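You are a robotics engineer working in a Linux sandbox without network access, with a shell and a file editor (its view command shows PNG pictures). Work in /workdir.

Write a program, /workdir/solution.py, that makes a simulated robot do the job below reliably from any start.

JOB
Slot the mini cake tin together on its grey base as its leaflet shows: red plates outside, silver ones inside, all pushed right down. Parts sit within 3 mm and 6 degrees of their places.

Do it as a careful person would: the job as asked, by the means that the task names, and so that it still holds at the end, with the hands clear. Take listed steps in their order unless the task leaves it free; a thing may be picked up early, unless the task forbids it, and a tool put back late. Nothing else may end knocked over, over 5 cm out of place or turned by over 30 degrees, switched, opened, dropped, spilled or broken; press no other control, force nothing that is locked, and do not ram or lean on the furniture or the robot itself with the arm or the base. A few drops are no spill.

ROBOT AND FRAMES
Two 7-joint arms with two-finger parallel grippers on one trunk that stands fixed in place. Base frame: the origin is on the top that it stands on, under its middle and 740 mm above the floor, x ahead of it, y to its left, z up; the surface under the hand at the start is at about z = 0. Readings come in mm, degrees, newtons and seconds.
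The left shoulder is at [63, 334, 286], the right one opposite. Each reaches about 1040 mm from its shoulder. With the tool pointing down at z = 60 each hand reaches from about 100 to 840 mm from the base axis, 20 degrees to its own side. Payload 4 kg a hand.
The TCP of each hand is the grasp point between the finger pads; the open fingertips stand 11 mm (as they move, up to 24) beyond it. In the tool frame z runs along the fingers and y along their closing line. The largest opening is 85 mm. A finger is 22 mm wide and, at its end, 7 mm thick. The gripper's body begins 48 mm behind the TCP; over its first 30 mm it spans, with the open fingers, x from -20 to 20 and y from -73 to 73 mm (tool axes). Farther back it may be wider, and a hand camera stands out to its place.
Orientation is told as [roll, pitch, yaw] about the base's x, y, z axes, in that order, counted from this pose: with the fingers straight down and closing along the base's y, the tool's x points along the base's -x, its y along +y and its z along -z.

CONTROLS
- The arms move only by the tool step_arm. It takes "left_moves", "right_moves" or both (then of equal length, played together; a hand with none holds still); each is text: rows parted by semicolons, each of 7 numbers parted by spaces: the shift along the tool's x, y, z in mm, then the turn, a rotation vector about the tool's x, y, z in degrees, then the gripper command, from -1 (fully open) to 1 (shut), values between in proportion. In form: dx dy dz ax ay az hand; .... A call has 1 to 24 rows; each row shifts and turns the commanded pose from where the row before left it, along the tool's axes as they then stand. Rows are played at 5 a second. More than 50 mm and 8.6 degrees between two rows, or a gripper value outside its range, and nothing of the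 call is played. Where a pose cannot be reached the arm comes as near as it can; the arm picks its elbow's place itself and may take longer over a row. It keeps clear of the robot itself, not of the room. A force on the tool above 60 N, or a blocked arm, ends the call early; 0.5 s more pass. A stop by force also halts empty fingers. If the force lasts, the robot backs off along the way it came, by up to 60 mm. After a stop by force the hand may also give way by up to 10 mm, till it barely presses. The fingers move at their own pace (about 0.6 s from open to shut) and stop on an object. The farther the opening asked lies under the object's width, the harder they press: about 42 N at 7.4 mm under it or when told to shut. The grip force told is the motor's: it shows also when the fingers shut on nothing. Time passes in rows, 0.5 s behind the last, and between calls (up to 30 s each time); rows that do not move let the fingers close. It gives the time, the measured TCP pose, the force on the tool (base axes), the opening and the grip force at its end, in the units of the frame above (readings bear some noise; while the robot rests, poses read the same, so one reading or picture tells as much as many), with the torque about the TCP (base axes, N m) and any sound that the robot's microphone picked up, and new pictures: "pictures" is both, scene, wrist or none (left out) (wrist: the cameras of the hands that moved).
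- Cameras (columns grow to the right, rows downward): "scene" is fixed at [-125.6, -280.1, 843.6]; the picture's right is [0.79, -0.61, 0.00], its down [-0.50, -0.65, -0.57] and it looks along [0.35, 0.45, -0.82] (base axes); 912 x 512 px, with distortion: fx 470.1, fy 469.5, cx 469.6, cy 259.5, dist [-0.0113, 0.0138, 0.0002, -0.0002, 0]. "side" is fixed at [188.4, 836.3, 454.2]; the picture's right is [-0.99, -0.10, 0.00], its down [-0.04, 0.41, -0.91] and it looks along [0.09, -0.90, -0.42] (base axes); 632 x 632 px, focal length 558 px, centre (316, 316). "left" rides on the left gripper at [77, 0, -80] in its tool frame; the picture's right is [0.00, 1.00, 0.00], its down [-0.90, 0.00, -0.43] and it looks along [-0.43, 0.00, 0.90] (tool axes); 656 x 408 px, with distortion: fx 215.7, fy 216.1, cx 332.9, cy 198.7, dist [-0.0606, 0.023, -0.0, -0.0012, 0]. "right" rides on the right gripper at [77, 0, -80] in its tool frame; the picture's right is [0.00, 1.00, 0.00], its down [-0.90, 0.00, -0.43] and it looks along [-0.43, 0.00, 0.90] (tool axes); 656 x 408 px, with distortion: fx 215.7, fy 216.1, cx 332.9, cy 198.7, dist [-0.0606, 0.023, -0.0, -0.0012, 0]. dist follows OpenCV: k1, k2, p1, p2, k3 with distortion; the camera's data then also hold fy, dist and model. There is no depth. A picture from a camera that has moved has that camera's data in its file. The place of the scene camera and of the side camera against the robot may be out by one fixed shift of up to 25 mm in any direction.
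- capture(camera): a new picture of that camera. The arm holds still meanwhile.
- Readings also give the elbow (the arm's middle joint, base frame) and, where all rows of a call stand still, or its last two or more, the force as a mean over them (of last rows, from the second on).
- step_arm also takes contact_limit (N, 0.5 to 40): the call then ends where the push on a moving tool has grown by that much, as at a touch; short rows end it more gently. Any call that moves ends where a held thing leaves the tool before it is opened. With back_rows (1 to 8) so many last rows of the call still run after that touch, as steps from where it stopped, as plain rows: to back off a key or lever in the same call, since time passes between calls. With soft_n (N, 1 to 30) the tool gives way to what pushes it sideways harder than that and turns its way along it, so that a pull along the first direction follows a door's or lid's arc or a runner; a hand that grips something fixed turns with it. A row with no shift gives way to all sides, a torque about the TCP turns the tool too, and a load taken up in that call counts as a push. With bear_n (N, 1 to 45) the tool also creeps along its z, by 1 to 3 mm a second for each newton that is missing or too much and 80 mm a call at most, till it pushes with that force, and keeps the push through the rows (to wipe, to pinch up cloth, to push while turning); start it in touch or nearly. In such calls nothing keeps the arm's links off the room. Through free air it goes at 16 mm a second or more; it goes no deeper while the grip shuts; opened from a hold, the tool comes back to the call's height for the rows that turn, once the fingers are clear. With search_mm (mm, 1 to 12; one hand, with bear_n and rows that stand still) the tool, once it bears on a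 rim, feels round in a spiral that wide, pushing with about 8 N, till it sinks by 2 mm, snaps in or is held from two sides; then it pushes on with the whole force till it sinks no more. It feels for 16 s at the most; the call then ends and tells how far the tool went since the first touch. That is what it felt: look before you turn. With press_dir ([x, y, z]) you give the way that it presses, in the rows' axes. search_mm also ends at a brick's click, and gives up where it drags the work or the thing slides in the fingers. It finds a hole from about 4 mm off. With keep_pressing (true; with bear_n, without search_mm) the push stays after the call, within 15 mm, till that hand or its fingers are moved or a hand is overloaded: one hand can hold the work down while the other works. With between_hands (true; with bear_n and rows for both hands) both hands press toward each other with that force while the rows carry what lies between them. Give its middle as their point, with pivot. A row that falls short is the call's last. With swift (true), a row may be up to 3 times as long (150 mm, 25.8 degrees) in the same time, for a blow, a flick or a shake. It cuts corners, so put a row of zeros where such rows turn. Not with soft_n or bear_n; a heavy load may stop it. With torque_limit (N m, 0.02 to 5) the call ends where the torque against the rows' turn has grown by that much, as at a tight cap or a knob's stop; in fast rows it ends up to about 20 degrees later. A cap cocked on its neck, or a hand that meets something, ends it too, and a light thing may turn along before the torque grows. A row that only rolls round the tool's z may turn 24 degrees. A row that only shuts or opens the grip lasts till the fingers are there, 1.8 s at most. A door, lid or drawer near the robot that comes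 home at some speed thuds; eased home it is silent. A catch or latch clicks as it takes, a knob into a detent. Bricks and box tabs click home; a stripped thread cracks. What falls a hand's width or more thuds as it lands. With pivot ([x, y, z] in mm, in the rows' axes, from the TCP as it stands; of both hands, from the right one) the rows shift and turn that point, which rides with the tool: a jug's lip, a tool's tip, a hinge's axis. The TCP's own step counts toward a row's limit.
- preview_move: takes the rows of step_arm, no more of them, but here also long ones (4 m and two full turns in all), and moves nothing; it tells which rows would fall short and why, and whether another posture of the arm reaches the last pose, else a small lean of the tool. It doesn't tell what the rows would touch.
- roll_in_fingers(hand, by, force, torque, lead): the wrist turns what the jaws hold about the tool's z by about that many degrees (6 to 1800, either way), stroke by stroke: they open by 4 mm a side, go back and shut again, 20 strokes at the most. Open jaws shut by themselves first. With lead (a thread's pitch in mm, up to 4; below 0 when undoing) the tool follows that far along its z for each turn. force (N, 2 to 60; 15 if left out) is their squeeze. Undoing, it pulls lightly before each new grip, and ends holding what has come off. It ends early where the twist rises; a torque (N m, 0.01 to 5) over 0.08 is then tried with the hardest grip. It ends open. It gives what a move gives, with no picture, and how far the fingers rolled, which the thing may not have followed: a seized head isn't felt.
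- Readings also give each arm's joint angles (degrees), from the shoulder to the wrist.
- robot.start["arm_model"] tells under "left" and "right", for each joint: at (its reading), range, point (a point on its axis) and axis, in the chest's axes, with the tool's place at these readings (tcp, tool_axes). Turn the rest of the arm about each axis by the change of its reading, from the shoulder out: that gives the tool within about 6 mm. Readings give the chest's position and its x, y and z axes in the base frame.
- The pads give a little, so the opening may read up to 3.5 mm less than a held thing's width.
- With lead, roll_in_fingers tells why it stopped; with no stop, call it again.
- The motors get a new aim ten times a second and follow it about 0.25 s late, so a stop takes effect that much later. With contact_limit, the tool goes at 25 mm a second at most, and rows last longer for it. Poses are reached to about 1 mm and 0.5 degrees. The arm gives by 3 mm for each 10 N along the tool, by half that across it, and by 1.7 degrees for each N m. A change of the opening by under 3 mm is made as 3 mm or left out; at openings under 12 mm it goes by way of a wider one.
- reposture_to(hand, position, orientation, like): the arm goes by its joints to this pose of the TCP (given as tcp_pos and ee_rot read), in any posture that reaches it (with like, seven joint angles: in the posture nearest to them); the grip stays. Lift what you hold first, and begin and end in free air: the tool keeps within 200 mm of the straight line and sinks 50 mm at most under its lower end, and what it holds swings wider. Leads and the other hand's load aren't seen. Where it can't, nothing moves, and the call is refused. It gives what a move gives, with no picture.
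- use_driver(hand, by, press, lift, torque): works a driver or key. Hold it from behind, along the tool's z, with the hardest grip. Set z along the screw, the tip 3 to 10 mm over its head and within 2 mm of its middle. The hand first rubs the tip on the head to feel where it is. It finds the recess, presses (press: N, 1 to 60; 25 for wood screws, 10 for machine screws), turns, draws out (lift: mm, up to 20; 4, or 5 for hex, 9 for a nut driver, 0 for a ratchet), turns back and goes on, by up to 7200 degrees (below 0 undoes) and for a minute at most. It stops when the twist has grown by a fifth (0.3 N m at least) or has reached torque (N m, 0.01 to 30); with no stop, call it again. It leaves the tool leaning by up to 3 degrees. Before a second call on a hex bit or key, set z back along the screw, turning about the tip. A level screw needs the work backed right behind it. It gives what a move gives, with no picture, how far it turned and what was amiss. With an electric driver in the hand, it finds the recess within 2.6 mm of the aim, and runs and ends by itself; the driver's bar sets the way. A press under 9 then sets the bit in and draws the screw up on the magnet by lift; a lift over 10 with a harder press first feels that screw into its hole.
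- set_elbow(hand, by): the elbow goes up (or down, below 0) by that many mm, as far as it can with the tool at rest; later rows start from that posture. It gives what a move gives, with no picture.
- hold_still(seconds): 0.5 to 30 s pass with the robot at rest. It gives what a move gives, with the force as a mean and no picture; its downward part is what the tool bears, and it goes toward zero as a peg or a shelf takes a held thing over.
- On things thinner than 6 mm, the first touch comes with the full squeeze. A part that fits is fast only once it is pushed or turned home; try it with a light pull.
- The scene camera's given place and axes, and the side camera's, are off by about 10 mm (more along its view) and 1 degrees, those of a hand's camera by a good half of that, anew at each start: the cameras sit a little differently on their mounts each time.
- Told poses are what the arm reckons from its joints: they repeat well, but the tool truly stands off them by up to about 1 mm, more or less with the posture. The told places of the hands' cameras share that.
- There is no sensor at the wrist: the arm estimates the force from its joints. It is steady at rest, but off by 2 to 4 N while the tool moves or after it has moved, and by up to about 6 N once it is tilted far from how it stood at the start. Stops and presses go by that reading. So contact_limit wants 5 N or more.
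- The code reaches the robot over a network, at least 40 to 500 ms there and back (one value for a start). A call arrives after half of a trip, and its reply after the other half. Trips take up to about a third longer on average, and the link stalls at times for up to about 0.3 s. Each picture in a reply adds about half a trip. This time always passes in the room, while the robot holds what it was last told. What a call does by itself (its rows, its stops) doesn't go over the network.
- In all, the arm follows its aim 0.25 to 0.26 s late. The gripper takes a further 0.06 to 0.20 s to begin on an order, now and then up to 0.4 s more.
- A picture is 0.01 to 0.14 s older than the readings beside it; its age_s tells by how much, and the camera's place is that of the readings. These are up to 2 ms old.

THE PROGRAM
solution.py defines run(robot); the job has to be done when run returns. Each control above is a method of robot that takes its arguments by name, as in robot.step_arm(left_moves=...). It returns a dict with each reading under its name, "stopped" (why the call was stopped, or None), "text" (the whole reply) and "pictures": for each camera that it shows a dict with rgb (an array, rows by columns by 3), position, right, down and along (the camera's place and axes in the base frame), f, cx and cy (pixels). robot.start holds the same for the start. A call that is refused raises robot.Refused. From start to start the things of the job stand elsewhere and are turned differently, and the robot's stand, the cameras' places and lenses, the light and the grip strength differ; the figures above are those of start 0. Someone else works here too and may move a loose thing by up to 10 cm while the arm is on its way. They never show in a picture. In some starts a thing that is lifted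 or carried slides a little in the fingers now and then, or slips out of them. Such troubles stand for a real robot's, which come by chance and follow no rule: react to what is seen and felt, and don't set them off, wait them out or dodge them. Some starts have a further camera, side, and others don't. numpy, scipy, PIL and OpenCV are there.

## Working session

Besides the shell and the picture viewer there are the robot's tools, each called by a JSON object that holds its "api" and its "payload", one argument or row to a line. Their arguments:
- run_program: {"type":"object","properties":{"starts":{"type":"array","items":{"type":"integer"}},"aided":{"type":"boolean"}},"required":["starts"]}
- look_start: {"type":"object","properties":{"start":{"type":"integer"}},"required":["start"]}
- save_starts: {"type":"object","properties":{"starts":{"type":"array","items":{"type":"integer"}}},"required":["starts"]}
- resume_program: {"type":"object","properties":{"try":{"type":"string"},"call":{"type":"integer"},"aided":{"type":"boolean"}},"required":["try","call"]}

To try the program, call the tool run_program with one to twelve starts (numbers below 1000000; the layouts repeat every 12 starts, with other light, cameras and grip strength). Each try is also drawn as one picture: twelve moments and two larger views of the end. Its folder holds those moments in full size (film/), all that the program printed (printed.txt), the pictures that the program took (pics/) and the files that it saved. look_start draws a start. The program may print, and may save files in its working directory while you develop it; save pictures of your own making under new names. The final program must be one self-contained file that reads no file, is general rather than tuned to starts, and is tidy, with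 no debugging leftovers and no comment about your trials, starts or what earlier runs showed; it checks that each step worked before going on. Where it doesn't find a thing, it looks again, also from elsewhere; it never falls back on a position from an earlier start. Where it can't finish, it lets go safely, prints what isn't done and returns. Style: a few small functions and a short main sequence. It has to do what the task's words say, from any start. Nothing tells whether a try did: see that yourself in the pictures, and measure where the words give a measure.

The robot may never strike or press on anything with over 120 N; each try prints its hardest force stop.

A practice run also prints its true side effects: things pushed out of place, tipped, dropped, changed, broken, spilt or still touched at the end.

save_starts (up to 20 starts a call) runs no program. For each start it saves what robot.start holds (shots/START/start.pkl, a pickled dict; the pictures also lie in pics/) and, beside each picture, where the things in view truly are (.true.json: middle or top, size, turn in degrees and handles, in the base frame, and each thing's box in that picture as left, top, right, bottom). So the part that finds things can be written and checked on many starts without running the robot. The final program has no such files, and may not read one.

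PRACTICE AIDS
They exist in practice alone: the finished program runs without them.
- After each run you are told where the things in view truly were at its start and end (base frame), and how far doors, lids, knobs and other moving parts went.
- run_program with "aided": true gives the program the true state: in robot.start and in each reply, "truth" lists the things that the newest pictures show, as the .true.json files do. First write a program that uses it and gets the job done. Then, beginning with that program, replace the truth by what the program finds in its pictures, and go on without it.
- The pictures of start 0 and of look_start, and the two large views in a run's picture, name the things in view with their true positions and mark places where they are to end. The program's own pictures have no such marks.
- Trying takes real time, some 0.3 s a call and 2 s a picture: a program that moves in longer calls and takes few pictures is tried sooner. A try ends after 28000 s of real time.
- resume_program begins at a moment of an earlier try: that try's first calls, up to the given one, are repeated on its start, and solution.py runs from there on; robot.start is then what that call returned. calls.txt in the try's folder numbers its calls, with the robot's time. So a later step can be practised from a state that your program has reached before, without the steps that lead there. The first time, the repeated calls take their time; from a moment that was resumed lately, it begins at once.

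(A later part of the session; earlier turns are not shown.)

{"api": "run_program", "payload": {
  "starts": [300,301,302,303,304,305,306,307,308,309,310,311]
}}

```text
start 300: the program ran to its end; ended at 419 s after 218 calls; force stops 0; side effects: none; picture: runs/046_start300/film.png
truly, at the start (base frame, mm): cake tin base middle [293.0, 81.0, 13.0], turned -13.0 degrees; long tin side middle [258.0, 324.0, 32.0], turned 20.0 degrees; long tin divider middle [246.0, 356.0, 32.0], turned 20.0 degrees; long tin divider middle [281.0, 260.0, 32.0], turned 20.0 degrees; long tin side middle [269.0, 292.0, 32.0], turned 20.0 degrees; short tin side middle [267.0, -188.0, 32.0], turned -24.0 degrees; short tin divider middle [239.0, -250.0, 32.0], turned -24.0 degrees; short tin divider middle [281.0, -157.0, 32.0], turned -24.0 degrees; short tin divider middle [253.0, -219.0, 32.0], turned -24.0 degrees; short tin side middle [295.0, -126.0, 32.0], turned -24.0 degrees; mini cake tin leaflet middle [602.0, 195.0, 133.0], turned -94.0 degrees; short plate rack middle [267.0, -188.0, 12.0], turned -24.0 degrees; pusher middle [320.0, -345.0, 42.0], turned -90.0 degrees; long plate rack middle [263.0, 308.0, 12.0], turned 20.0 degrees; push pop tube middle [230.0, -335.0, 33.0], turned -90.0 degrees
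truly, at the end (base frame, mm): cake tin base middle [293.0, 81.0, 13.0], turned -13.0 degrees; long tin side middle [310.0, 153.0, 28.0], turned -13.0 degrees; long tin divider middle [288.0, 56.0, 28.0], turned -13.0 degrees; long tin divider middle [299.0, 105.0, 28.0], turned -13.0 degrees; long tin side middle [277.0, 7.0, 28.0], turned -13.0 degrees; short tin side middle [196.0, 102.0, 28.0], turned 77.0 degrees; short tin divider middle [342.0, 69.0, 28.0], turned 77.0 degrees; short tin divider middle [293.0, 80.0, 28.0], turned 77.0 degrees; short tin divider middle [245.0, 91.0, 28.0], turned 77.0 degrees; short tin side middle [391.0, 58.0, 28.0], turned 77.0 degrees; pusher middle [320.0, -345.0, 42.0], turned -90.0 degrees; pusher middle [321.0, -416.0, 42.0], turned -90.0 degrees; pusher block middle [320.0, -380.0, 16.0], turned -90.0 degrees; push pop tube middle [230.0, -335.0, 33.0], turned -90.0 degrees; push pop tube middle [230.0, -420.0, 33.0], turned -90.0 degrees; long plate rack middle [263.0, 309.0, 12.0], turned 20.0 degrees
The tin is together.

start 301: the program ran to its end; ended at 440 s after 218 calls; force stops 0; side effects: none; picture: runs/046_start301/film.png
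truly, at the start (base frame, mm): cake tin base middle [290.0, 12.0, 13.0], turned -86.0 degrees; long tin side middle [290.0, 267.0, 32.0], turned -3.0 degrees; long tin divider middle [292.0, 301.0, 32.0], turned -3.0 degrees; long tin divider middle [286.0, 199.0, 32.0], turned -3.0 degrees; long tin side middle [288.0, 233.0, 32.0], turned -3.0 degrees; short tin side middle [236.0, -225.0, 32.0], turned -2.0 degrees; short tin divider middle [234.0, -293.0, 32.0], turned -2.0 degrees; short tin divider middle [238.0, -191.0, 32.0], turned -2.0 degrees; short tin divider middle [235.0, -259.0, 32.0], turned -2.0 degrees; short tin side middle [239.0, -157.0, 32.0], turned -2.0 degrees; mini cake tin leaflet middle [572.0, 101.0, 133.0], turned -96.0 degrees; pusher middle [320.0, -395.0, 42.0], turned -90.0 degrees; long plate rack middle [289.0, 250.0, 12.0], turned -3.0 degrees; short plate rack middle [236.0, -225.0, 12.0], turned -2.0 degrees; pusher middle [321.0, -466.0, 42.0], turned -90.0 degrees; pusher block middle [320.0, -430.0, 16.0], turned -90.0 degrees
truly, at the end (base frame, mm): cake tin base middle [290.0, 12.0, 13.0], turned -86.0 degrees; long tin side middle [365.0, 18.0, 28.0], turned -86.0 degrees; long tin divider middle [266.0, 11.0, 28.0], turned -86.0 degrees; long tin divider middle [316.0, 15.0, 28.0], turned -86.0 degrees; long tin side middle [216.0, 8.0, 28.0], turned -86.0 degrees; short tin side middle [284.0, 113.0, 28.0], turned 4.0 degrees; short tin divider middle [291.0, 13.0, 28.0], turned 4.0 degrees; short tin divider middle [287.0, 63.0, 28.0], turned 4.0 degrees; short tin divider middle [295.0, -37.0, 28.0], turned 4.0 degrees; short tin side middle [298.0, -86.0, 28.0], turned 4.0 degrees; pusher middle [320.0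, -395.0, 42.0], turned -90.0 degrees; pusher middle [321.0, -466.0, 42.0], turned -90.0 degrees; push pop tube middle [230.0, -385.0, 33.0], turned -90.0 degrees; pusher block middle [320.0, -430.0, 16.0], turned -90.0 degrees; push pop tube middle [230.0, -470.0, 33.0], turned -90.0 degrees; long plate rack middle [289.0, 250.0, 12.0], turned -3.0 degrees
The tin is together.

start 302: the program ran to its end; ended at 448 s after 218 calls; force stops 0; side effects: none; picture: runs/046_start302/film.png
truly, at the start (base frame, mm): cake tin base middle [345.0, 74.0, 13.0], turned 75.0 degrees; long tin side middle [337.0, 326.0, 32.0], turned 0.0 degrees; long tin divider middle [337.0, 360.0, 32.0], turned 0.0 degrees; long tin divider middle [337.0, 258.0, 32.0], turned 0.0 degrees; long tin side middle [337.0, 292.0, 32.0], turned 0.0 degrees; short tin side middle [247.0, -193.0, 32.0], turned -5.0 degrees; short tin divider middle [241.0, -261.0, 32.0], turned -5.0 degrees; short tin divider middle [250.0, -159.0, 32.0], turned -5.0 degrees; short tin divider middle [244.0, -227.0, 32.0], turned -5.0 degrees; short tin side middle [253.0, -125.0, 32.0], turned -5.0 degrees; long plate rack middle [337.0, 309.0, 12.0], turned 0.0 degrees; mini cake tin leaflet middle [602.0, 155.0, 133.0], turned -90.0 degrees; pusher middle [320.0, -345.0, 42.0], turned -90.0 degrees; short plate rack middle [247.0, -193.0, 12.0], turned -5.0 degrees; pusher middle [321.0, -416.0, 42.0], turned -90.0 degrees; pusher block middle [320.0, -380.0, 16.0], turned -90.0 degrees
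truly, at the end (base frame, mm): cake tin base middle [345.0, 74.0, 13.0], turned 75.0 degrees; long tin side middle [418.0, 56.0, 28.0], turned -105.0 degrees; long tin divider middle [369.0, 69.0, 28.0], turned -105.0 degrees; long tin divider middle [321.0, 82.0, 28.0], turned -105.0 degrees; long tin side middle [273.0, 94.0, 28.0], turned -105.0 degrees; short tin side middle [371.0, 172.0, 28.0], turned -15.0 degrees; short tin divider middle [345.0, 75.0, 28.0], turned -15.0 degrees; short tin divider middle [333.0, 27.0, 28.0], turned -15.0 degrees; short tin divider middle [358.0, 123.0, 28.0], turned -15.0 degrees; short tin side middle [319.0, -21.0, 28.0], turned -15.0 degrees; pusher middle [320.0, -345.0, 42.0], turned -90.0 degrees; pusher middle [321.0, -416.0, 42.0], turned -90.0 degrees; pusher block middle [320.0, -380.0, 16.0], turned -90.0 degrees; push pop tube middle [230.0, -335.0, 33.0], turned -90.0 degrees; push pop tube middle [230.0, -420.0, 33.0], turned -90.0 degrees; long plate rack middle [337.0, 310.0, 12.0], turned 0.0 degrees
The tin is together.

start 303: the program ran to its end; ended at 461 s after 242 calls; force stops 0; side effects: none; picture: runs/046_start303/film.png
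truly, at the start (base frame, mm): cake tin base middle [318.0, 40.0, 13.0], turned 177.0 degrees; long tin side middle [340.0, 271.0, 32.0], turned -4.0 degrees; long tin divider middle [343.0, 305.0, 32.0], turned -4.0 degrees; long tin divider middle [336.0, 203.0, 32.0], turned -4.0 degrees; long tin side middle [338.0, 237.0, 32.0], turned -4.0 degrees; short tin side middle [383.0, -189.0, 32.0], turned -8.0 degrees; short tin divider middle [373.0, -257.0, 32.0], turned -8.0 degrees; short tin divider middle [388.0, -156.0, 32.0], turned -8.0 degrees; short tin divider middle [378.0, -223.0, 32.0], turned -8.0 degrees; short tin side middle [393.0, -122.0, 32.0], turned -8.0 degrees; short plate rack middle [383.0, -189.0, 12.0], turned -8.0 degrees; mini cake tin leaflet middle [608.0, 30.0, 133.0], turned -89.0 degrees; pusher middle [320.0, -345.0, 42.0], turned -90.0 degrees; long plate rack middle [339.0, 254.0, 12.0], turned -4.0 degrees; pusher middle [321.0, -416.0, 42.0], turned -90.0 degrees; pusher block middle [320.0, -380.0, 16.0], turned -90.0 degrees
truly, at the end (base frame, mm): cake tin base middle [318.0, 40.0, 13.0], turned 177.0 degrees; long tin side middle [323.0, 115.0, 28.0], turned -3.0 degrees; long tin divider middle [317.0, 15.0, 28.0], turned -3.0 degrees; long tin divider middle [320.0, 65.0, 28.0], turned -3.0 degrees; long tin side middle [314.0, -35.0, 28.0], turned -3.0 degrees; short tin side middle [219.0, 45.0, 28.0], turned 87.0 degrees; short tin divider middle [318.0, 40.0, 28.0], turned 87.0 degrees; short tin divider middle [269.0, 42.0, 28.0], turned 87.0 degrees; short tin divider middle [369.0, 37.0, 28.0], turned 87.0 degrees; short tin side middle [419.0, 34.0, 28.0], turned 87.0 degrees; pusher middle [320.0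, -345.0, 42.0], turned -90.0 degrees; pusher middle [321.0, -416.0, 42.0], turned -90.0 degrees; pusher block middle [320.0, -380.0, 16.0], turned -90.0 degrees; push pop tube middle [230.0, -335.0, 33.0], turned -90.0 degrees; push pop tube middle [230.0, -420.0, 33.0], turned -90.0 degrees; long plate rack middle [339.0, 257.0, 12.0], turned -4.0 degrees
The tin is together.

start 304: the program ran to its end; ended at 466 s after 218 calls; force stops 0; side effects: none; picture: runs/046_start304/film.png
truly, at the start (base frame, mm): cake tin base middle [292.0, 91.0, 13.0], turned 154.0 degrees; long tin side middle [303.0, 375.0, 32.0], turned 4.0 degrees; long tin divider middle [301.0, 409.0, 32.0], turned 4.0 degrees; long tin divider middle [308.0, 307.0, 32.0], turned 4.0 degrees; long tin side middle [305.0, 341.0, 32.0], turned 4.0 degrees; short tin side middle [372.0, -152.0, 32.0], turned -6.0 degrees; short tin divider middle [365.0, -220.0, 32.0], turned -6.0 degrees; short tin divider middle [375.0, -118.0, 32.0], turned -6.0 degrees; short tin divider middle [369.0, -186.0, 32.0], turned -6.0 degrees; short tin side middle [378.0, -85.0, 32.0], turned -6.0 degrees; mini cake tin leaflet middle [602.0, 64.0, 133.0], turned -91.0 degrees; short plate rack middle [372.0, -152.0, 12.0], turned -6.0 degrees; long plate rack middle [304.0, 358.0, 12.0], turned 4.0 degrees; pusher middle [320.0, -345.0, 42.0], turned -90.0 degrees; pusher middle [321.0, -416.0, 42.0], turned -90.0 degrees; pusher block middle [320.0, -380.0, 16.0], turned -90.0 degrees
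truly, at the end (base frame, mm): cake tin base middle [292.0, 91.0, 13.0], turned 154.0 degrees; long tin side middle [325.0, 158.0, 28.0], turned -26.0 degrees; long tin divider middle [303.0, 113.0, 28.0], turned -26.0 degrees; long tin divider middle [281.0, 68.0, 28.0], turned -26.0 degrees; long tin side middle [259.0, 23.0, 28.0], turned -26.0 degrees; short tin side middle [382.0, 46.0, 28.0], turned 64.0 degrees; short tin divider middle [337.0, 68.0, 28.0], turned 64.0 degrees; short tin divider middle [292.0, 90.0, 28.0], turned 64.0 degrees; short tin divider middle [248.0, 112.0, 28.0], turned 64.0 degrees; short tin side middle [203.0, 134.0, 28.0], turned 64.0 degrees; pusher middle [320.0, -345.0, 42.0], turned -90.0 degrees; pusher middle [321.0, -416.0, 42.0], turned -90.0 degrees; pusher block middle [320.0, -380.0, 16.0], turned -90.0 degrees; push pop tube middle [230.0, -335.0, 33.0], turned -90.0 degrees; long plate rack middle [304.0, 358.0, 12.0], turned 4.0 degrees; push pop tube middle [230.0, -420.0, 33.0], turned -90.0 degrees
The tin is together.

start 305: the program ran to its end; ended at 415 s after 230 calls; force stops 0; side effects: none; picture: runs/046_start305/film.png
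truly, at the start (base frame, mm): cake tin base middle [252.0, 24.0, 13.0], turned -76.0 degrees; long tin side middle [253.0, 322.0, 32.0], turned 4.0 degrees; long tin divider middle [251.0, 356.0, 32.0], turned 4.0 degrees; long tin divider middle [257.0, 254.0, 32.0], turned 4.0 degrees; long tin side middle [255.0, 288.0, 32.0], turned 4.0 degrees; short tin side middle [316.0, -233.0, 32.0], turned 9.0 degrees; short tin divider middle [327.0, -300.0, 32.0], turned 9.0 degrees; short tin divider middle [311.0, -199.0, 32.0], turned 9.0 degrees; short tin divider middle [322.0, -266.0, 32.0], turned 9.0 degrees; short tin side middle [305.0, -166.0, 32.0], turned 9.0 degrees; mini cake tin leaflet middle [515.0, 54.0, 133.0], turned -88.0 degrees; short plate rack middle [316.0, -233.0, 12.0], turned 9.0 degrees; long plate rack middle [254.0, 305.0, 12.0], turned 4.0 degrees; pusher middle [270.0, -395.0, 42.0], turned -90.0 degrees; pusher block middle [270.0, -430.0, 16.0], turned -90.0 degrees; pusher middle [271.0, -466.0, 42.0], turned -90.0 degrees
truly, at the end (base frame, mm): cake tin base middle [252.0, 24.0, 13.0], turned -76.0 degrees; long tin side middle [325.0, 42.0, 28.0], turned -76.0 degrees; long tin divider middle [277.0, 31.0, 28.0], turned -76.0 degrees; long tin divider middle [228.0, 19.0, 28.0], turned -76.0 degrees; long tin side middle [179.0, 7.0, 28.0], turned -76.0 degrees; short tin side middle [229.0, 122.0, 28.0], turned 14.0 degrees; short tin divider middle [241.0, 73.0, 28.0], turned 14.0 degrees; short tin divider middle [253.0, 24.0, 28.0], turned 14.0 degrees; short tin divider middle [264.0, -24.0, 28.0], turned 14.0 degrees; short tin side middle [276.0, -73.0, 28.0], turned 14.0 degrees; pusher middle [270.0, -395.0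, 42.0], turned -90.0 degrees; pusher middle [271.0, -466.0, 42.0], turned -90.0 degrees; pusher block middle [270.0, -430.0, 16.0], turned -90.0 degrees; long plate rack middle [254.0, 305.0, 12.0], turned 4.0 degrees; push pop tube middle [180.0, -385.0, 33.0], turned -90.0 degrees; short plate rack middle [316.0, -234.0, 12.0], turned 9.0 degrees
The tin is together.

start 306: the program ran to its end; ended at 438 s after 218 calls; force stops 0; side effects: none; picture: runs/046_start306/film.png
truly, at the start (base frame, mm): cake tin base middle [302.0, 70.0, 13.0], turned -173.0 degrees; long tin side middle [347.0, 329.0, 32.0], turned -13.0 degrees; long tin divider middle [354.0, 362.0, 32.0], turned -13.0 degrees; long tin divider middle [331.0, 263.0, 32.0], turned -13.0 degrees; long tin side middle [339.0, 296.0, 32.0], turned -13.0 degrees; short tin side middle [381.0, -188.0, 32.0], turned -39.0 degrees; short tin divider middle [339.0, -241.0, 32.0], turned -39.0 degrees; short tin divider middle [403.0, -161.0, 32.0], turned -39.0 degrees; short tin divider middle [360.0, -214.0, 32.0], turned -39.0 degrees; short tin side middle [424.0, -135.0, 32.0], turned -39.0 degrees; short plate rack middle [381.0, -188.0, 12.0], turned -39.0 degrees; long plate rack middle [343.0, 313.0, 12.0], turned -13.0 degrees; pusher middle [320.0, -345.0, 42.0], turned -90.0 degrees; mini cake tin leaflet middle [610.0, 97.0, 133.0], turned -89.0 degrees; pusher middle [321.0, -416.0, 42.0], turned -90.0 degrees; pusher block middle [320.0, -380.0, 16.0], turned -90.0 degrees
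truly, at the end (base frame, mm): cake tin base middle [302.0, 70.0, 13.0], turned -173.0 degrees; long tin side middle [310.0, -4.0, 28.0], turned 7.0 degrees; long tin divider middle [298.0, 95.0, 28.0], turned 7.0 degrees; long tin divider middle [304.0, 45.0, 28.0], turned 7.0 degrees; long tin side middle [292.0, 145.0, 28.0], turned 7.0 degrees; short tin side middle [201.0, 58.0, 28.0], turned 97.0 degrees; short tin divider middle [251.0, 64.0, 28.0], turned 97.0 degrees; short tin divider middle [301.0, 70.0, 28.0], turned 97.0 degrees; short tin divider middle [350.0, 77.0, 28.0], turned 97.0 degrees; short tin side middle [400.0, 82.0, 28.0], turned 97.0 degrees; pusher middle [320.0, -345.0, 42.0], turned -90.0 degrees; pusher middle [321.0, -416.0, 42.0], turned -90.0 degrees; pusher block middle [320.0, -380.0, 16.0], turned -90.0 degrees; push pop tube middle [230.0, -335.0, 33.0], turned -90.0 degrees; push pop tube middle [230.0, -420.0, 33.0], turned -90.0 degrees; long plate rack middle [341.0, 306.0, 12.0], turned -13.0 degrees
The tin is together.

start 307: the program ran to its end; ended at 460 s after 230 calls; force stops 0; side effects: none; picture: runs/046_start307/film.png
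truly, at the start (base frame, mm): cake tin base middle [276.0, 76.0, 13.0], turned 27.0 degrees; long tin side middle [278.0, 376.0, 32.0], turned -2.0 degrees; long tin divider middle [279.0, 410.0, 32.0], turned -2.0 degrees; long tin divider middle [275.0, 308.0, 32.0], turned -2.0 degrees; long tin side middle [277.0, 342.0, 32.0], turned -2.0 degrees; short tin side middle [276.0, -179.0, 32.0], turned 15.0 degrees; short tin divider middle [293.0, -245.0, 32.0], turned 15.0 degrees; short tin divider middle [267.0, -147.0, 32.0], turned 15.0 degrees; short tin divider middle [284.0, -212.0, 32.0], turned 15.0 degrees; short tin side middle [258.0, -114.0, 32.0], turned 15.0 degrees; long plate rack middle [277.0, 359.0, 12.0], turned -2.0 degrees; mini cake tin leaflet middle [590.0, 86.0, 133.0], turned -91.0 degrees; short plate rack middle [276.0, -179.0, 12.0], turned 15.0 degrees; pusher middle [320.0, -345.0, 42.0], turned -90.0 degrees; pusher middle [321.0, -416.0, 42.0], turned -90.0 degrees; pusher block middle [320.0, -380.0, 16.0], turned -90.0 degrees
truly, at the end (base frame, mm): cake tin base middle [276.0, 77.0, 13.0], turned 27.0 degrees; long tin side middle [242.0, 144.0, 28.0], turned 27.0 degrees; long tin divider middle [265.0, 99.0, 28.0], turned 27.0 degrees; long tin divider middle [288.0, 55.0, 28.0], turned 27.0 degrees; long tin side middle [311.0, 10.0, 28.0], turned 27.0 degrees; short tin side middle [188.0, 32.0, 28.0], turned 117.0 degrees; short tin divider middle [277.0, 77.0, 28.0], turned 117.0 degrees; short tin divider middle [321.0, 100.0, 28.0], turned 117.0 degrees; short tin divider middle [232.0, 55.0, 28.0], turned 117.0 degrees; short tin side middle [366.0, 123.0, 28.0], turned 117.0 degrees; pusher middle [320.0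, -345.0, 42.0], turned -90.0 degrees; pusher middle [321.0, -416.0, 42.0], turned -90.0 degrees; pusher block middle [320.0, -380.0, 16.0], turned -90.0 degrees; push pop tube middle [230.0, -335.0, 33.0], turned -90.0 degrees; push pop tube middle [230.0, -420.0, 33.0], turned -90.0 degrees; long plate rack middle [278.0, 363.0, 12.0], turned -2.0 degrees
The tin is together.

start 308: the program ran to its end; ended at 462 s after 242 calls; force stops 0; side effects: none; picture: runs/046_start308/film.png
truly, at the start (base frame, mm): cake tin base middle [317.0, 65.0, 13.0], turned -84.0 degrees; long tin side middle [292.0, 353.0, 32.0], turned 0.0 degrees; long tin divider middle [292.0, 387.0, 32.0], turned 0.0 degrees; long tin divider middle [293.0, 285.0, 32.0], turned 0.0 degrees; long tin side middle [293.0, 319.0, 32.0], turned 0.0 degrees; short tin side middle [379.0, -206.0, 32.0], turned 15.0 degrees; short tin divider middle [397.0, -271.0, 32.0], turned 15.0 degrees; short tin divider middle [370.0, -173.0, 32.0], turned 15.0 degrees; short tin divider middle [388.0, -238.0, 32.0], turned 15.0 degrees; short tin side middle [361.0, -140.0, 32.0], turned 15.0 degrees; mini cake tin leaflet middle [563.0, 157.0, 133.0], turned -89.0 degrees; long plate rack middle [293.0, 336.0, 12.0], turned 0.0 degrees; short plate rack middle [379.0, -206.0, 12.0], turned 15.0 degrees; pusher middle [320.0, -345.0, 42.0], turned -90.0 degrees; push pop tube middle [230.0, -335.0, 33.0], turned -90.0 degrees; pusher middle [321.0, -416.0, 42.0], turned -90.0 degrees
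truly, at the end (base frame, mm): cake tin base middle [317.0, 65.0, 13.0], turned -84.0 degrees; long tin side middle [392.0, 73.0, 28.0], turned -84.0 degrees; long tin divider middle [342.0, 68.0, 28.0], turned -84.0 degrees; long tin divider middle [292.0, 63.0, 28.0], turned -84.0 degrees; long tin side middle [242.0, 58.0, 28.0], turned -84.0 degrees; short tin side middle [307.0, 165.0, 28.0], turned 6.0 degrees; short tin divider middle [321.0, 15.0, 28.0], turned 6.0 degrees; short tin divider middle [317.0, 66.0, 28.0], turned 6.0 degrees; short tin divider middle [312.0, 115.0, 28.0], turned 6.0 degrees; short tin side middle [327.0, -34.0, 28.0], turned 6.0 degrees; pusher middle [320.0, -345.0, 42.0], turned -90.0 degrees; pusher middle [321.0, -416.0, 42.0], turned -90.0 degrees; pusher block middle [320.0, -380.0, 16.0], turned -90.0 degrees; push pop tube middle [230.0, -335.0, 33.0], turned -90.0 degrees; push pop tube middle [230.0, -420.0, 33.0], turned -90.0 degrees; long plate rack middle [292.0, 334.0, 12.0], turned 0.0 degrees
The tin is together.

start 309: the program ran to its end; ended at 406 s after 218 calls; force stops 0; side effects: none; picture: runs/046_start309/film.png
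truly, at the start (base frame, mm): cake tin base middle [303.0, 55.0, 13.0], turned -90.0 degrees; long tin side middle [329.0, 308.0, 32.0], turned -22.0 degrees; long tin divider middle [341.0, 339.0, 32.0], turned -22.0 degrees; long tin divider middle [303.0, 244.0, 32.0], turned -22.0 degrees; long tin side middle [316.0, 276.0, 32.0], turned -22.0 degrees; short tin side middle [226.0, -200.0, 32.0], turned 17.0 degrees; short tin divider middle [246.0, -265.0, 32.0], turned 17.0 degrees; short tin divider middle [215.0, -168.0, 32.0], turned 17.0 degrees; short tin divider middle [236.0, -233.0, 32.0], turned 17.0 degrees; short tin side middle [205.0, -135.0, 32.0], turned 17.0 degrees; mini cake tin leaflet middle [567.0, 40.0, 133.0], turned -90.0 degrees; long plate rack middle [322.0, 292.0, 12.0], turned -22.0 degrees; short plate rack middle [226.0, -200.0, 12.0], turned 17.0 degrees; pusher middle [270.0, -395.0, 42.0], turned -90.0 degrees
truly, at the end (base frame, mm): cake tin base middle [303.0, 55.0, 13.0], turned -90.0 degrees; long tin side middle [228.0, 55.0, 28.0], turned -90.0 degrees; long tin divider middle [278.0, 56.0, 28.0], turned -90.0 degrees; long tin divider middle [328.0, 56.0, 28.0], turned -90.0 degrees; long tin side middle [378.0, 56.0, 28.0], turned -90.0 degrees; short tin side middle [303.0, -44.0, 28.0], turned 0.0 degrees; short tin divider middle [303.0, 105.0, 28.0], turned 0.0 degrees; short tin divider middle [304.0, 5.0, 28.0], turned 0.0 degrees; short tin divider middle [303.0, 55.0, 28.0], turned 0.0 degrees; short tin side middle [303.0, 155.0, 28.0], turned 0.0 degrees; pusher middle [270.0, -395.0, 42.0], turned -90.0 degrees; pusher middle [271.0, -466.0, 42.0], turned -90.0 degrees; pusher block middle [270.0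, -430.0, 16.0], turned -90.0 degrees; long plate rack middle [321.0, 289.0, 12.0], turned -22.0 degrees; push pop tube middle [180.0, -385.0, 33.0], turned -90.0 degrees; push pop tube middle [180.0, -470.0, 33.0], turned -90.0 degrees
The tin is together.

start 310: the program ran to its end; ended at 506 s after 230 calls; force stops 0; side effects: none; picture: runs/046_start310/film.png
truly, at the start (base frame, mm): cake tin base middle [295.0, 15.0, 13.0], turned -83.0 degrees; long tin side middle [234.0, 278.0, 32.0], turned -16.0 degrees; long tin divider middle [243.0, 311.0, 32.0], turned -16.0 degrees; long tin divider middle [215.0, 213.0, 32.0], turned -16.0 degrees; long tin side middle [225.0, 245.0, 32.0], turned -16.0 degrees; short tin side middle [345.0, -253.0, 32.0], turned -12.0 degrees; short tin divider middle [331.0, -319.0, 32.0], turned -12.0 degrees; short tin divider middle [352.0, -219.0, 32.0], turned -12.0 degrees; short tin divider middle [338.0, -286.0, 32.0], turned -12.0 degrees; short tin side middle [359.0, -186.0, 32.0], turned -12.0 degrees; mini cake tin leaflet middle [560.0, 64.0, 133.0], turned -88.0 degrees; short plate rack middle [345.0, -253.0, 12.0], turned -12.0 degrees; pusher middle [270.0, -395.0, 42.0], turned -90.0 degrees; pusher middle [271.0, -466.0, 42.0], turned -90.0 degrees; pusher block middle [270.0, -430.0, 16.0], turned -90.0 degrees; push pop leaflet middle [519.0, -630.0, 133.0], turned -90.0 degrees
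truly, at the end (base frame, mm): cake tin base middle [295.0, 15.0, 13.0], turned -83.0 degrees; long tin side middle [369.0, 25.0, 28.0], turned -83.0 degrees; long tin divider middle [319.0, 19.0, 28.0], turned -83.0 degrees; long tin divider middle [270.0, 13.0, 28.0], turned -83.0 degrees; long tin side middle [220.0, 7.0, 28.0], turned -83.0 degrees; short tin side middle [306.0, -84.0, 28.0], turned 7.0 degrees; short tin divider middle [294.0, 16.0, 28.0], turned 7.0 degrees; short tin divider middle [300.0, -34.0, 28.0], turned 7.0 degrees; short tin divider middle [288.0, 65.0, 28.0], turned 7.0 degrees; short tin side middle [283.0, 115.0, 28.0], turned 7.0 degrees; pusher middle [270.0, -395.0, 42.0], turned -90.0 degrees; pusher middle [271.0, -466.0, 42.0], turned -90.0 degrees; pusher block middle [270.0, -430.0, 16.0], turned -90.0 degrees; push pop tube middle [180.0, -385.0, 33.0], turned -90.0 degrees; short plate rack middle [345.0, -254.0, 12.0], turned -12.0 degrees; long plate rack middle [229.0, 262.0, 12.0], turned -16.0 degrees
The tin is together.

start 311: the program ran to its end; ended at 465 s after 218 calls; force stops 0; side effects: none; picture: runs/046_start311/film.png
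truly, at the start (base frame, mm): cake tin base middle [238.0, 25.0, 13.0], turned -83.0 degrees; long tin side middle [265.0, 297.0, 32.0], turned -21.0 degrees; long tin divider middle [278.0, 329.0, 32.0], turned -21.0 degrees; long tin divider middle [241.0, 234.0, 32.0], turned -21.0 degrees; long tin side middle [253.0, 265.0, 32.0], turned -21.0 degrees; short tin side middle [291.0, -230.0, 32.0], turned -14.0 degrees; short tin divider middle [274.0, -296.0, 32.0], turned -14.0 degrees; short tin divider middle [299.0, -197.0, 32.0], turned -14.0 degrees; short tin divider middle [282.0, -263.0, 32.0], turned -14.0 degrees; short tin side middle [307.0, -164.0, 32.0], turned -14.0 degrees; mini cake tin leaflet middle [516.0, -35.0, 133.0], turned -90.0 degrees; short plate rack middle [291.0, -230.0, 12.0], turned -14.0 degrees; long plate rack middle [259.0, 281.0, 12.0], turned -21.0 degrees; pusher middle [270.0, -395.0, 42.0], turned -90.0 degrees; pusher middle [271.0, -466.0, 42.0], turned -90.0 degrees; pusher block middle [270.0, -430.0, 16.0], turned -90.0 degrees
truly, at the end (base frame, mm): cake tin base middle [238.0, 25.0, 13.0], turned -83.0 degrees; long tin side middle [313.0, 35.0, 28.0], turned -83.0 degrees; long tin divider middle [263.0, 29.0, 28.0], turned -83.0 degrees; long tin divider middle [213.0, 22.0, 28.0], turned -83.0 degrees; long tin side middle [164.0, 16.0, 28.0], turned -83.0 degrees; short tin side middle [250.0, -74.0, 28.0], turned 7.0 degrees; short tin divider middle [245.0, -24.0, 28.0], turned 7.0 degrees; short tin divider middle [238.0, 25.0, 28.0], turned 7.0 degrees; short tin divider middle [232.0, 75.0, 28.0], turned 7.0 degrees; short tin side middle [225.0, 124.0, 28.0], turned 7.0 degrees; pusher middle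 [270.0, -395.0, 42.0], turned -90.0 degrees; pusher middle [271.0, -466.0, 42.0], turned -90.0 degrees; pusher block middle [270.0, -430.0, 16.0], turned -90.0 degrees; push pop tube middle [180.0, -385.0, 33.0], turned -90.0 degrees; long plate rack middle [259.0, 281.0, 12.0], turned -21.0 degrees; push pop tube middle [180.0, -470.0, 33.0], turned -90.0 degrees
The tin is together.
```

```bash
cd /workdir && ls runs/046_start300 runs/046_start300/film | head -30; head -c 600 runs/046_start300/printed.txt; echo; tail -3 runs/046_start303/calls.txt | cut -c1-200
```

```text
runs/046_start300:
calls.txt
film
film.png
pics
printed.txt
solution.py

runs/046_start300/film:
00_0s.png
01_28s.png
02_58s.png
03_78s.png
04_104s.png
05_140s.png
06_167s.png
07_208s.png
08_253s.png
09_300s.png
10_373s.png
11_419s.png
The tin is together.

240 454.2 s step_arm
241 457.1 s step_arm
242 460.6 s reposture_to
```

View /workdir/runs/046_start306/film.png

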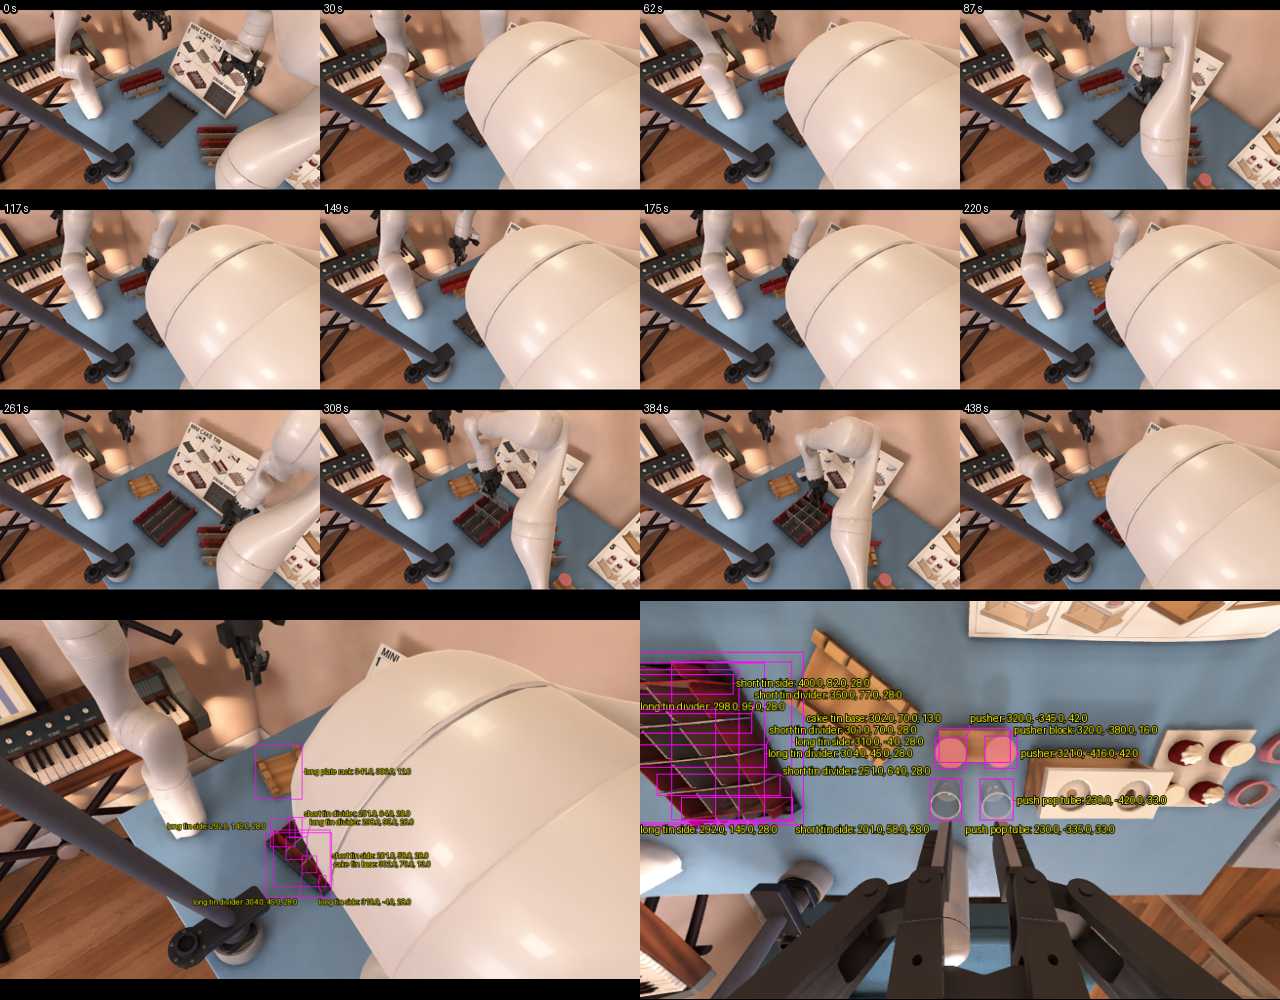

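```bash
cd /workdir && cat > meas.py <<'E'
import numpy as np, sys
# start: base x y yaw | long side, div, div, side | short side, div, div, div, side  (all z=28, yaws equal to the base's)
for line in open(sys.argv[1]):
    st, *v = map(float, line.split()); b = np.array(v[:2]); a = np.radians(v[2])
    p = (np.reshape(v[3:], (9, 2)) - b) @ np.array([[np.cos(a), -np.sin(a)], [np.sin(a), np.cos(a)]])
    L, S = p[:4], p[4:]
    want = [(0, np.sign(L[0, 1]) * 75), (0, np.sign(L[1, 1]) * 25), (0, -np.sign(L[1, 1]) * 25), (0, -np.sign(L[0, 1]) * 75), (np.sign(S[0, 0]) * 100, 0)]
    order = np.argsort(np.argsort(S[1:4, 0])); want += [(50 * (k - 1), 0) for k in order] + [(-np.sign(S[0, 0]) * 100, 0)]
    print(int(st), 'worst %.1f mm' % np.linalg.norm(p - want, axis=1).max(), end=' | ')
E
cat > m1.txt <<'E'
300 293 81 -13 310 153 288 56 299 105 277 7 196 102 342 69 293 80 245 91 391 58
301 290 12 -86 365 18 266 11 316 15 216 8 284 113 291 13 287 63 295 -37 298 -86
302 345 74 75 418 56 369 69 321 82 273 94 371 172 345 75 333 27 358 123 319 -21
303 318 40 177 323 115 317 15 320 65 314 -35 219 45 318 40 269 42 369 37 419 34
304 292 91 154 325 158 303 113 281 68 259 23 382 46 337 68 292 90 248 112 203 134
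305 252 24 -76 325 42 277 31 228 19 179 7 229 122 241 73 253 24 264 -24 276 -73
306 302 70 -173 310 -4 298 95 304 45 292 145 201 58 251 64 301 70 350 77 400 82
307 276 77 27 242 144 265 99 288 55 311 10 188 32 277 77 321 100 232 55 366 123
308 317 65 -84 392 73 342 68 292 63 242 58 307 165 321 15 317 66 312 115 327 -34
309 303 55 -90 228 55 278 56 328 56 378 56 303 -44 303 105 304 5 303 55 303 155
310 295 15 -83 369 25 319 19 270 13 220 7 306 -84 294 16 300 -34 288 65 283 115
311 238 25 -83 313 35 263 29 213 22 164 16 250 -74 245 -24 238 25 232 75 225 124
E
python meas.py m1.txt; echo
```

```text
300 worst 1.6 mm | 301 worst 2.0 mm | 302 worst 1.6 mm | 303 worst 1.4 mm | 304 worst 1.3 mm | 305 worst 1.5 mm | 306 worst 1.9 mm | 307 worst 1.2 mm | 308 worst 1.3 mm | 309 worst 1.0 mm | 310 worst 1.4 mm | 311 worst 1.1 mm | 
```

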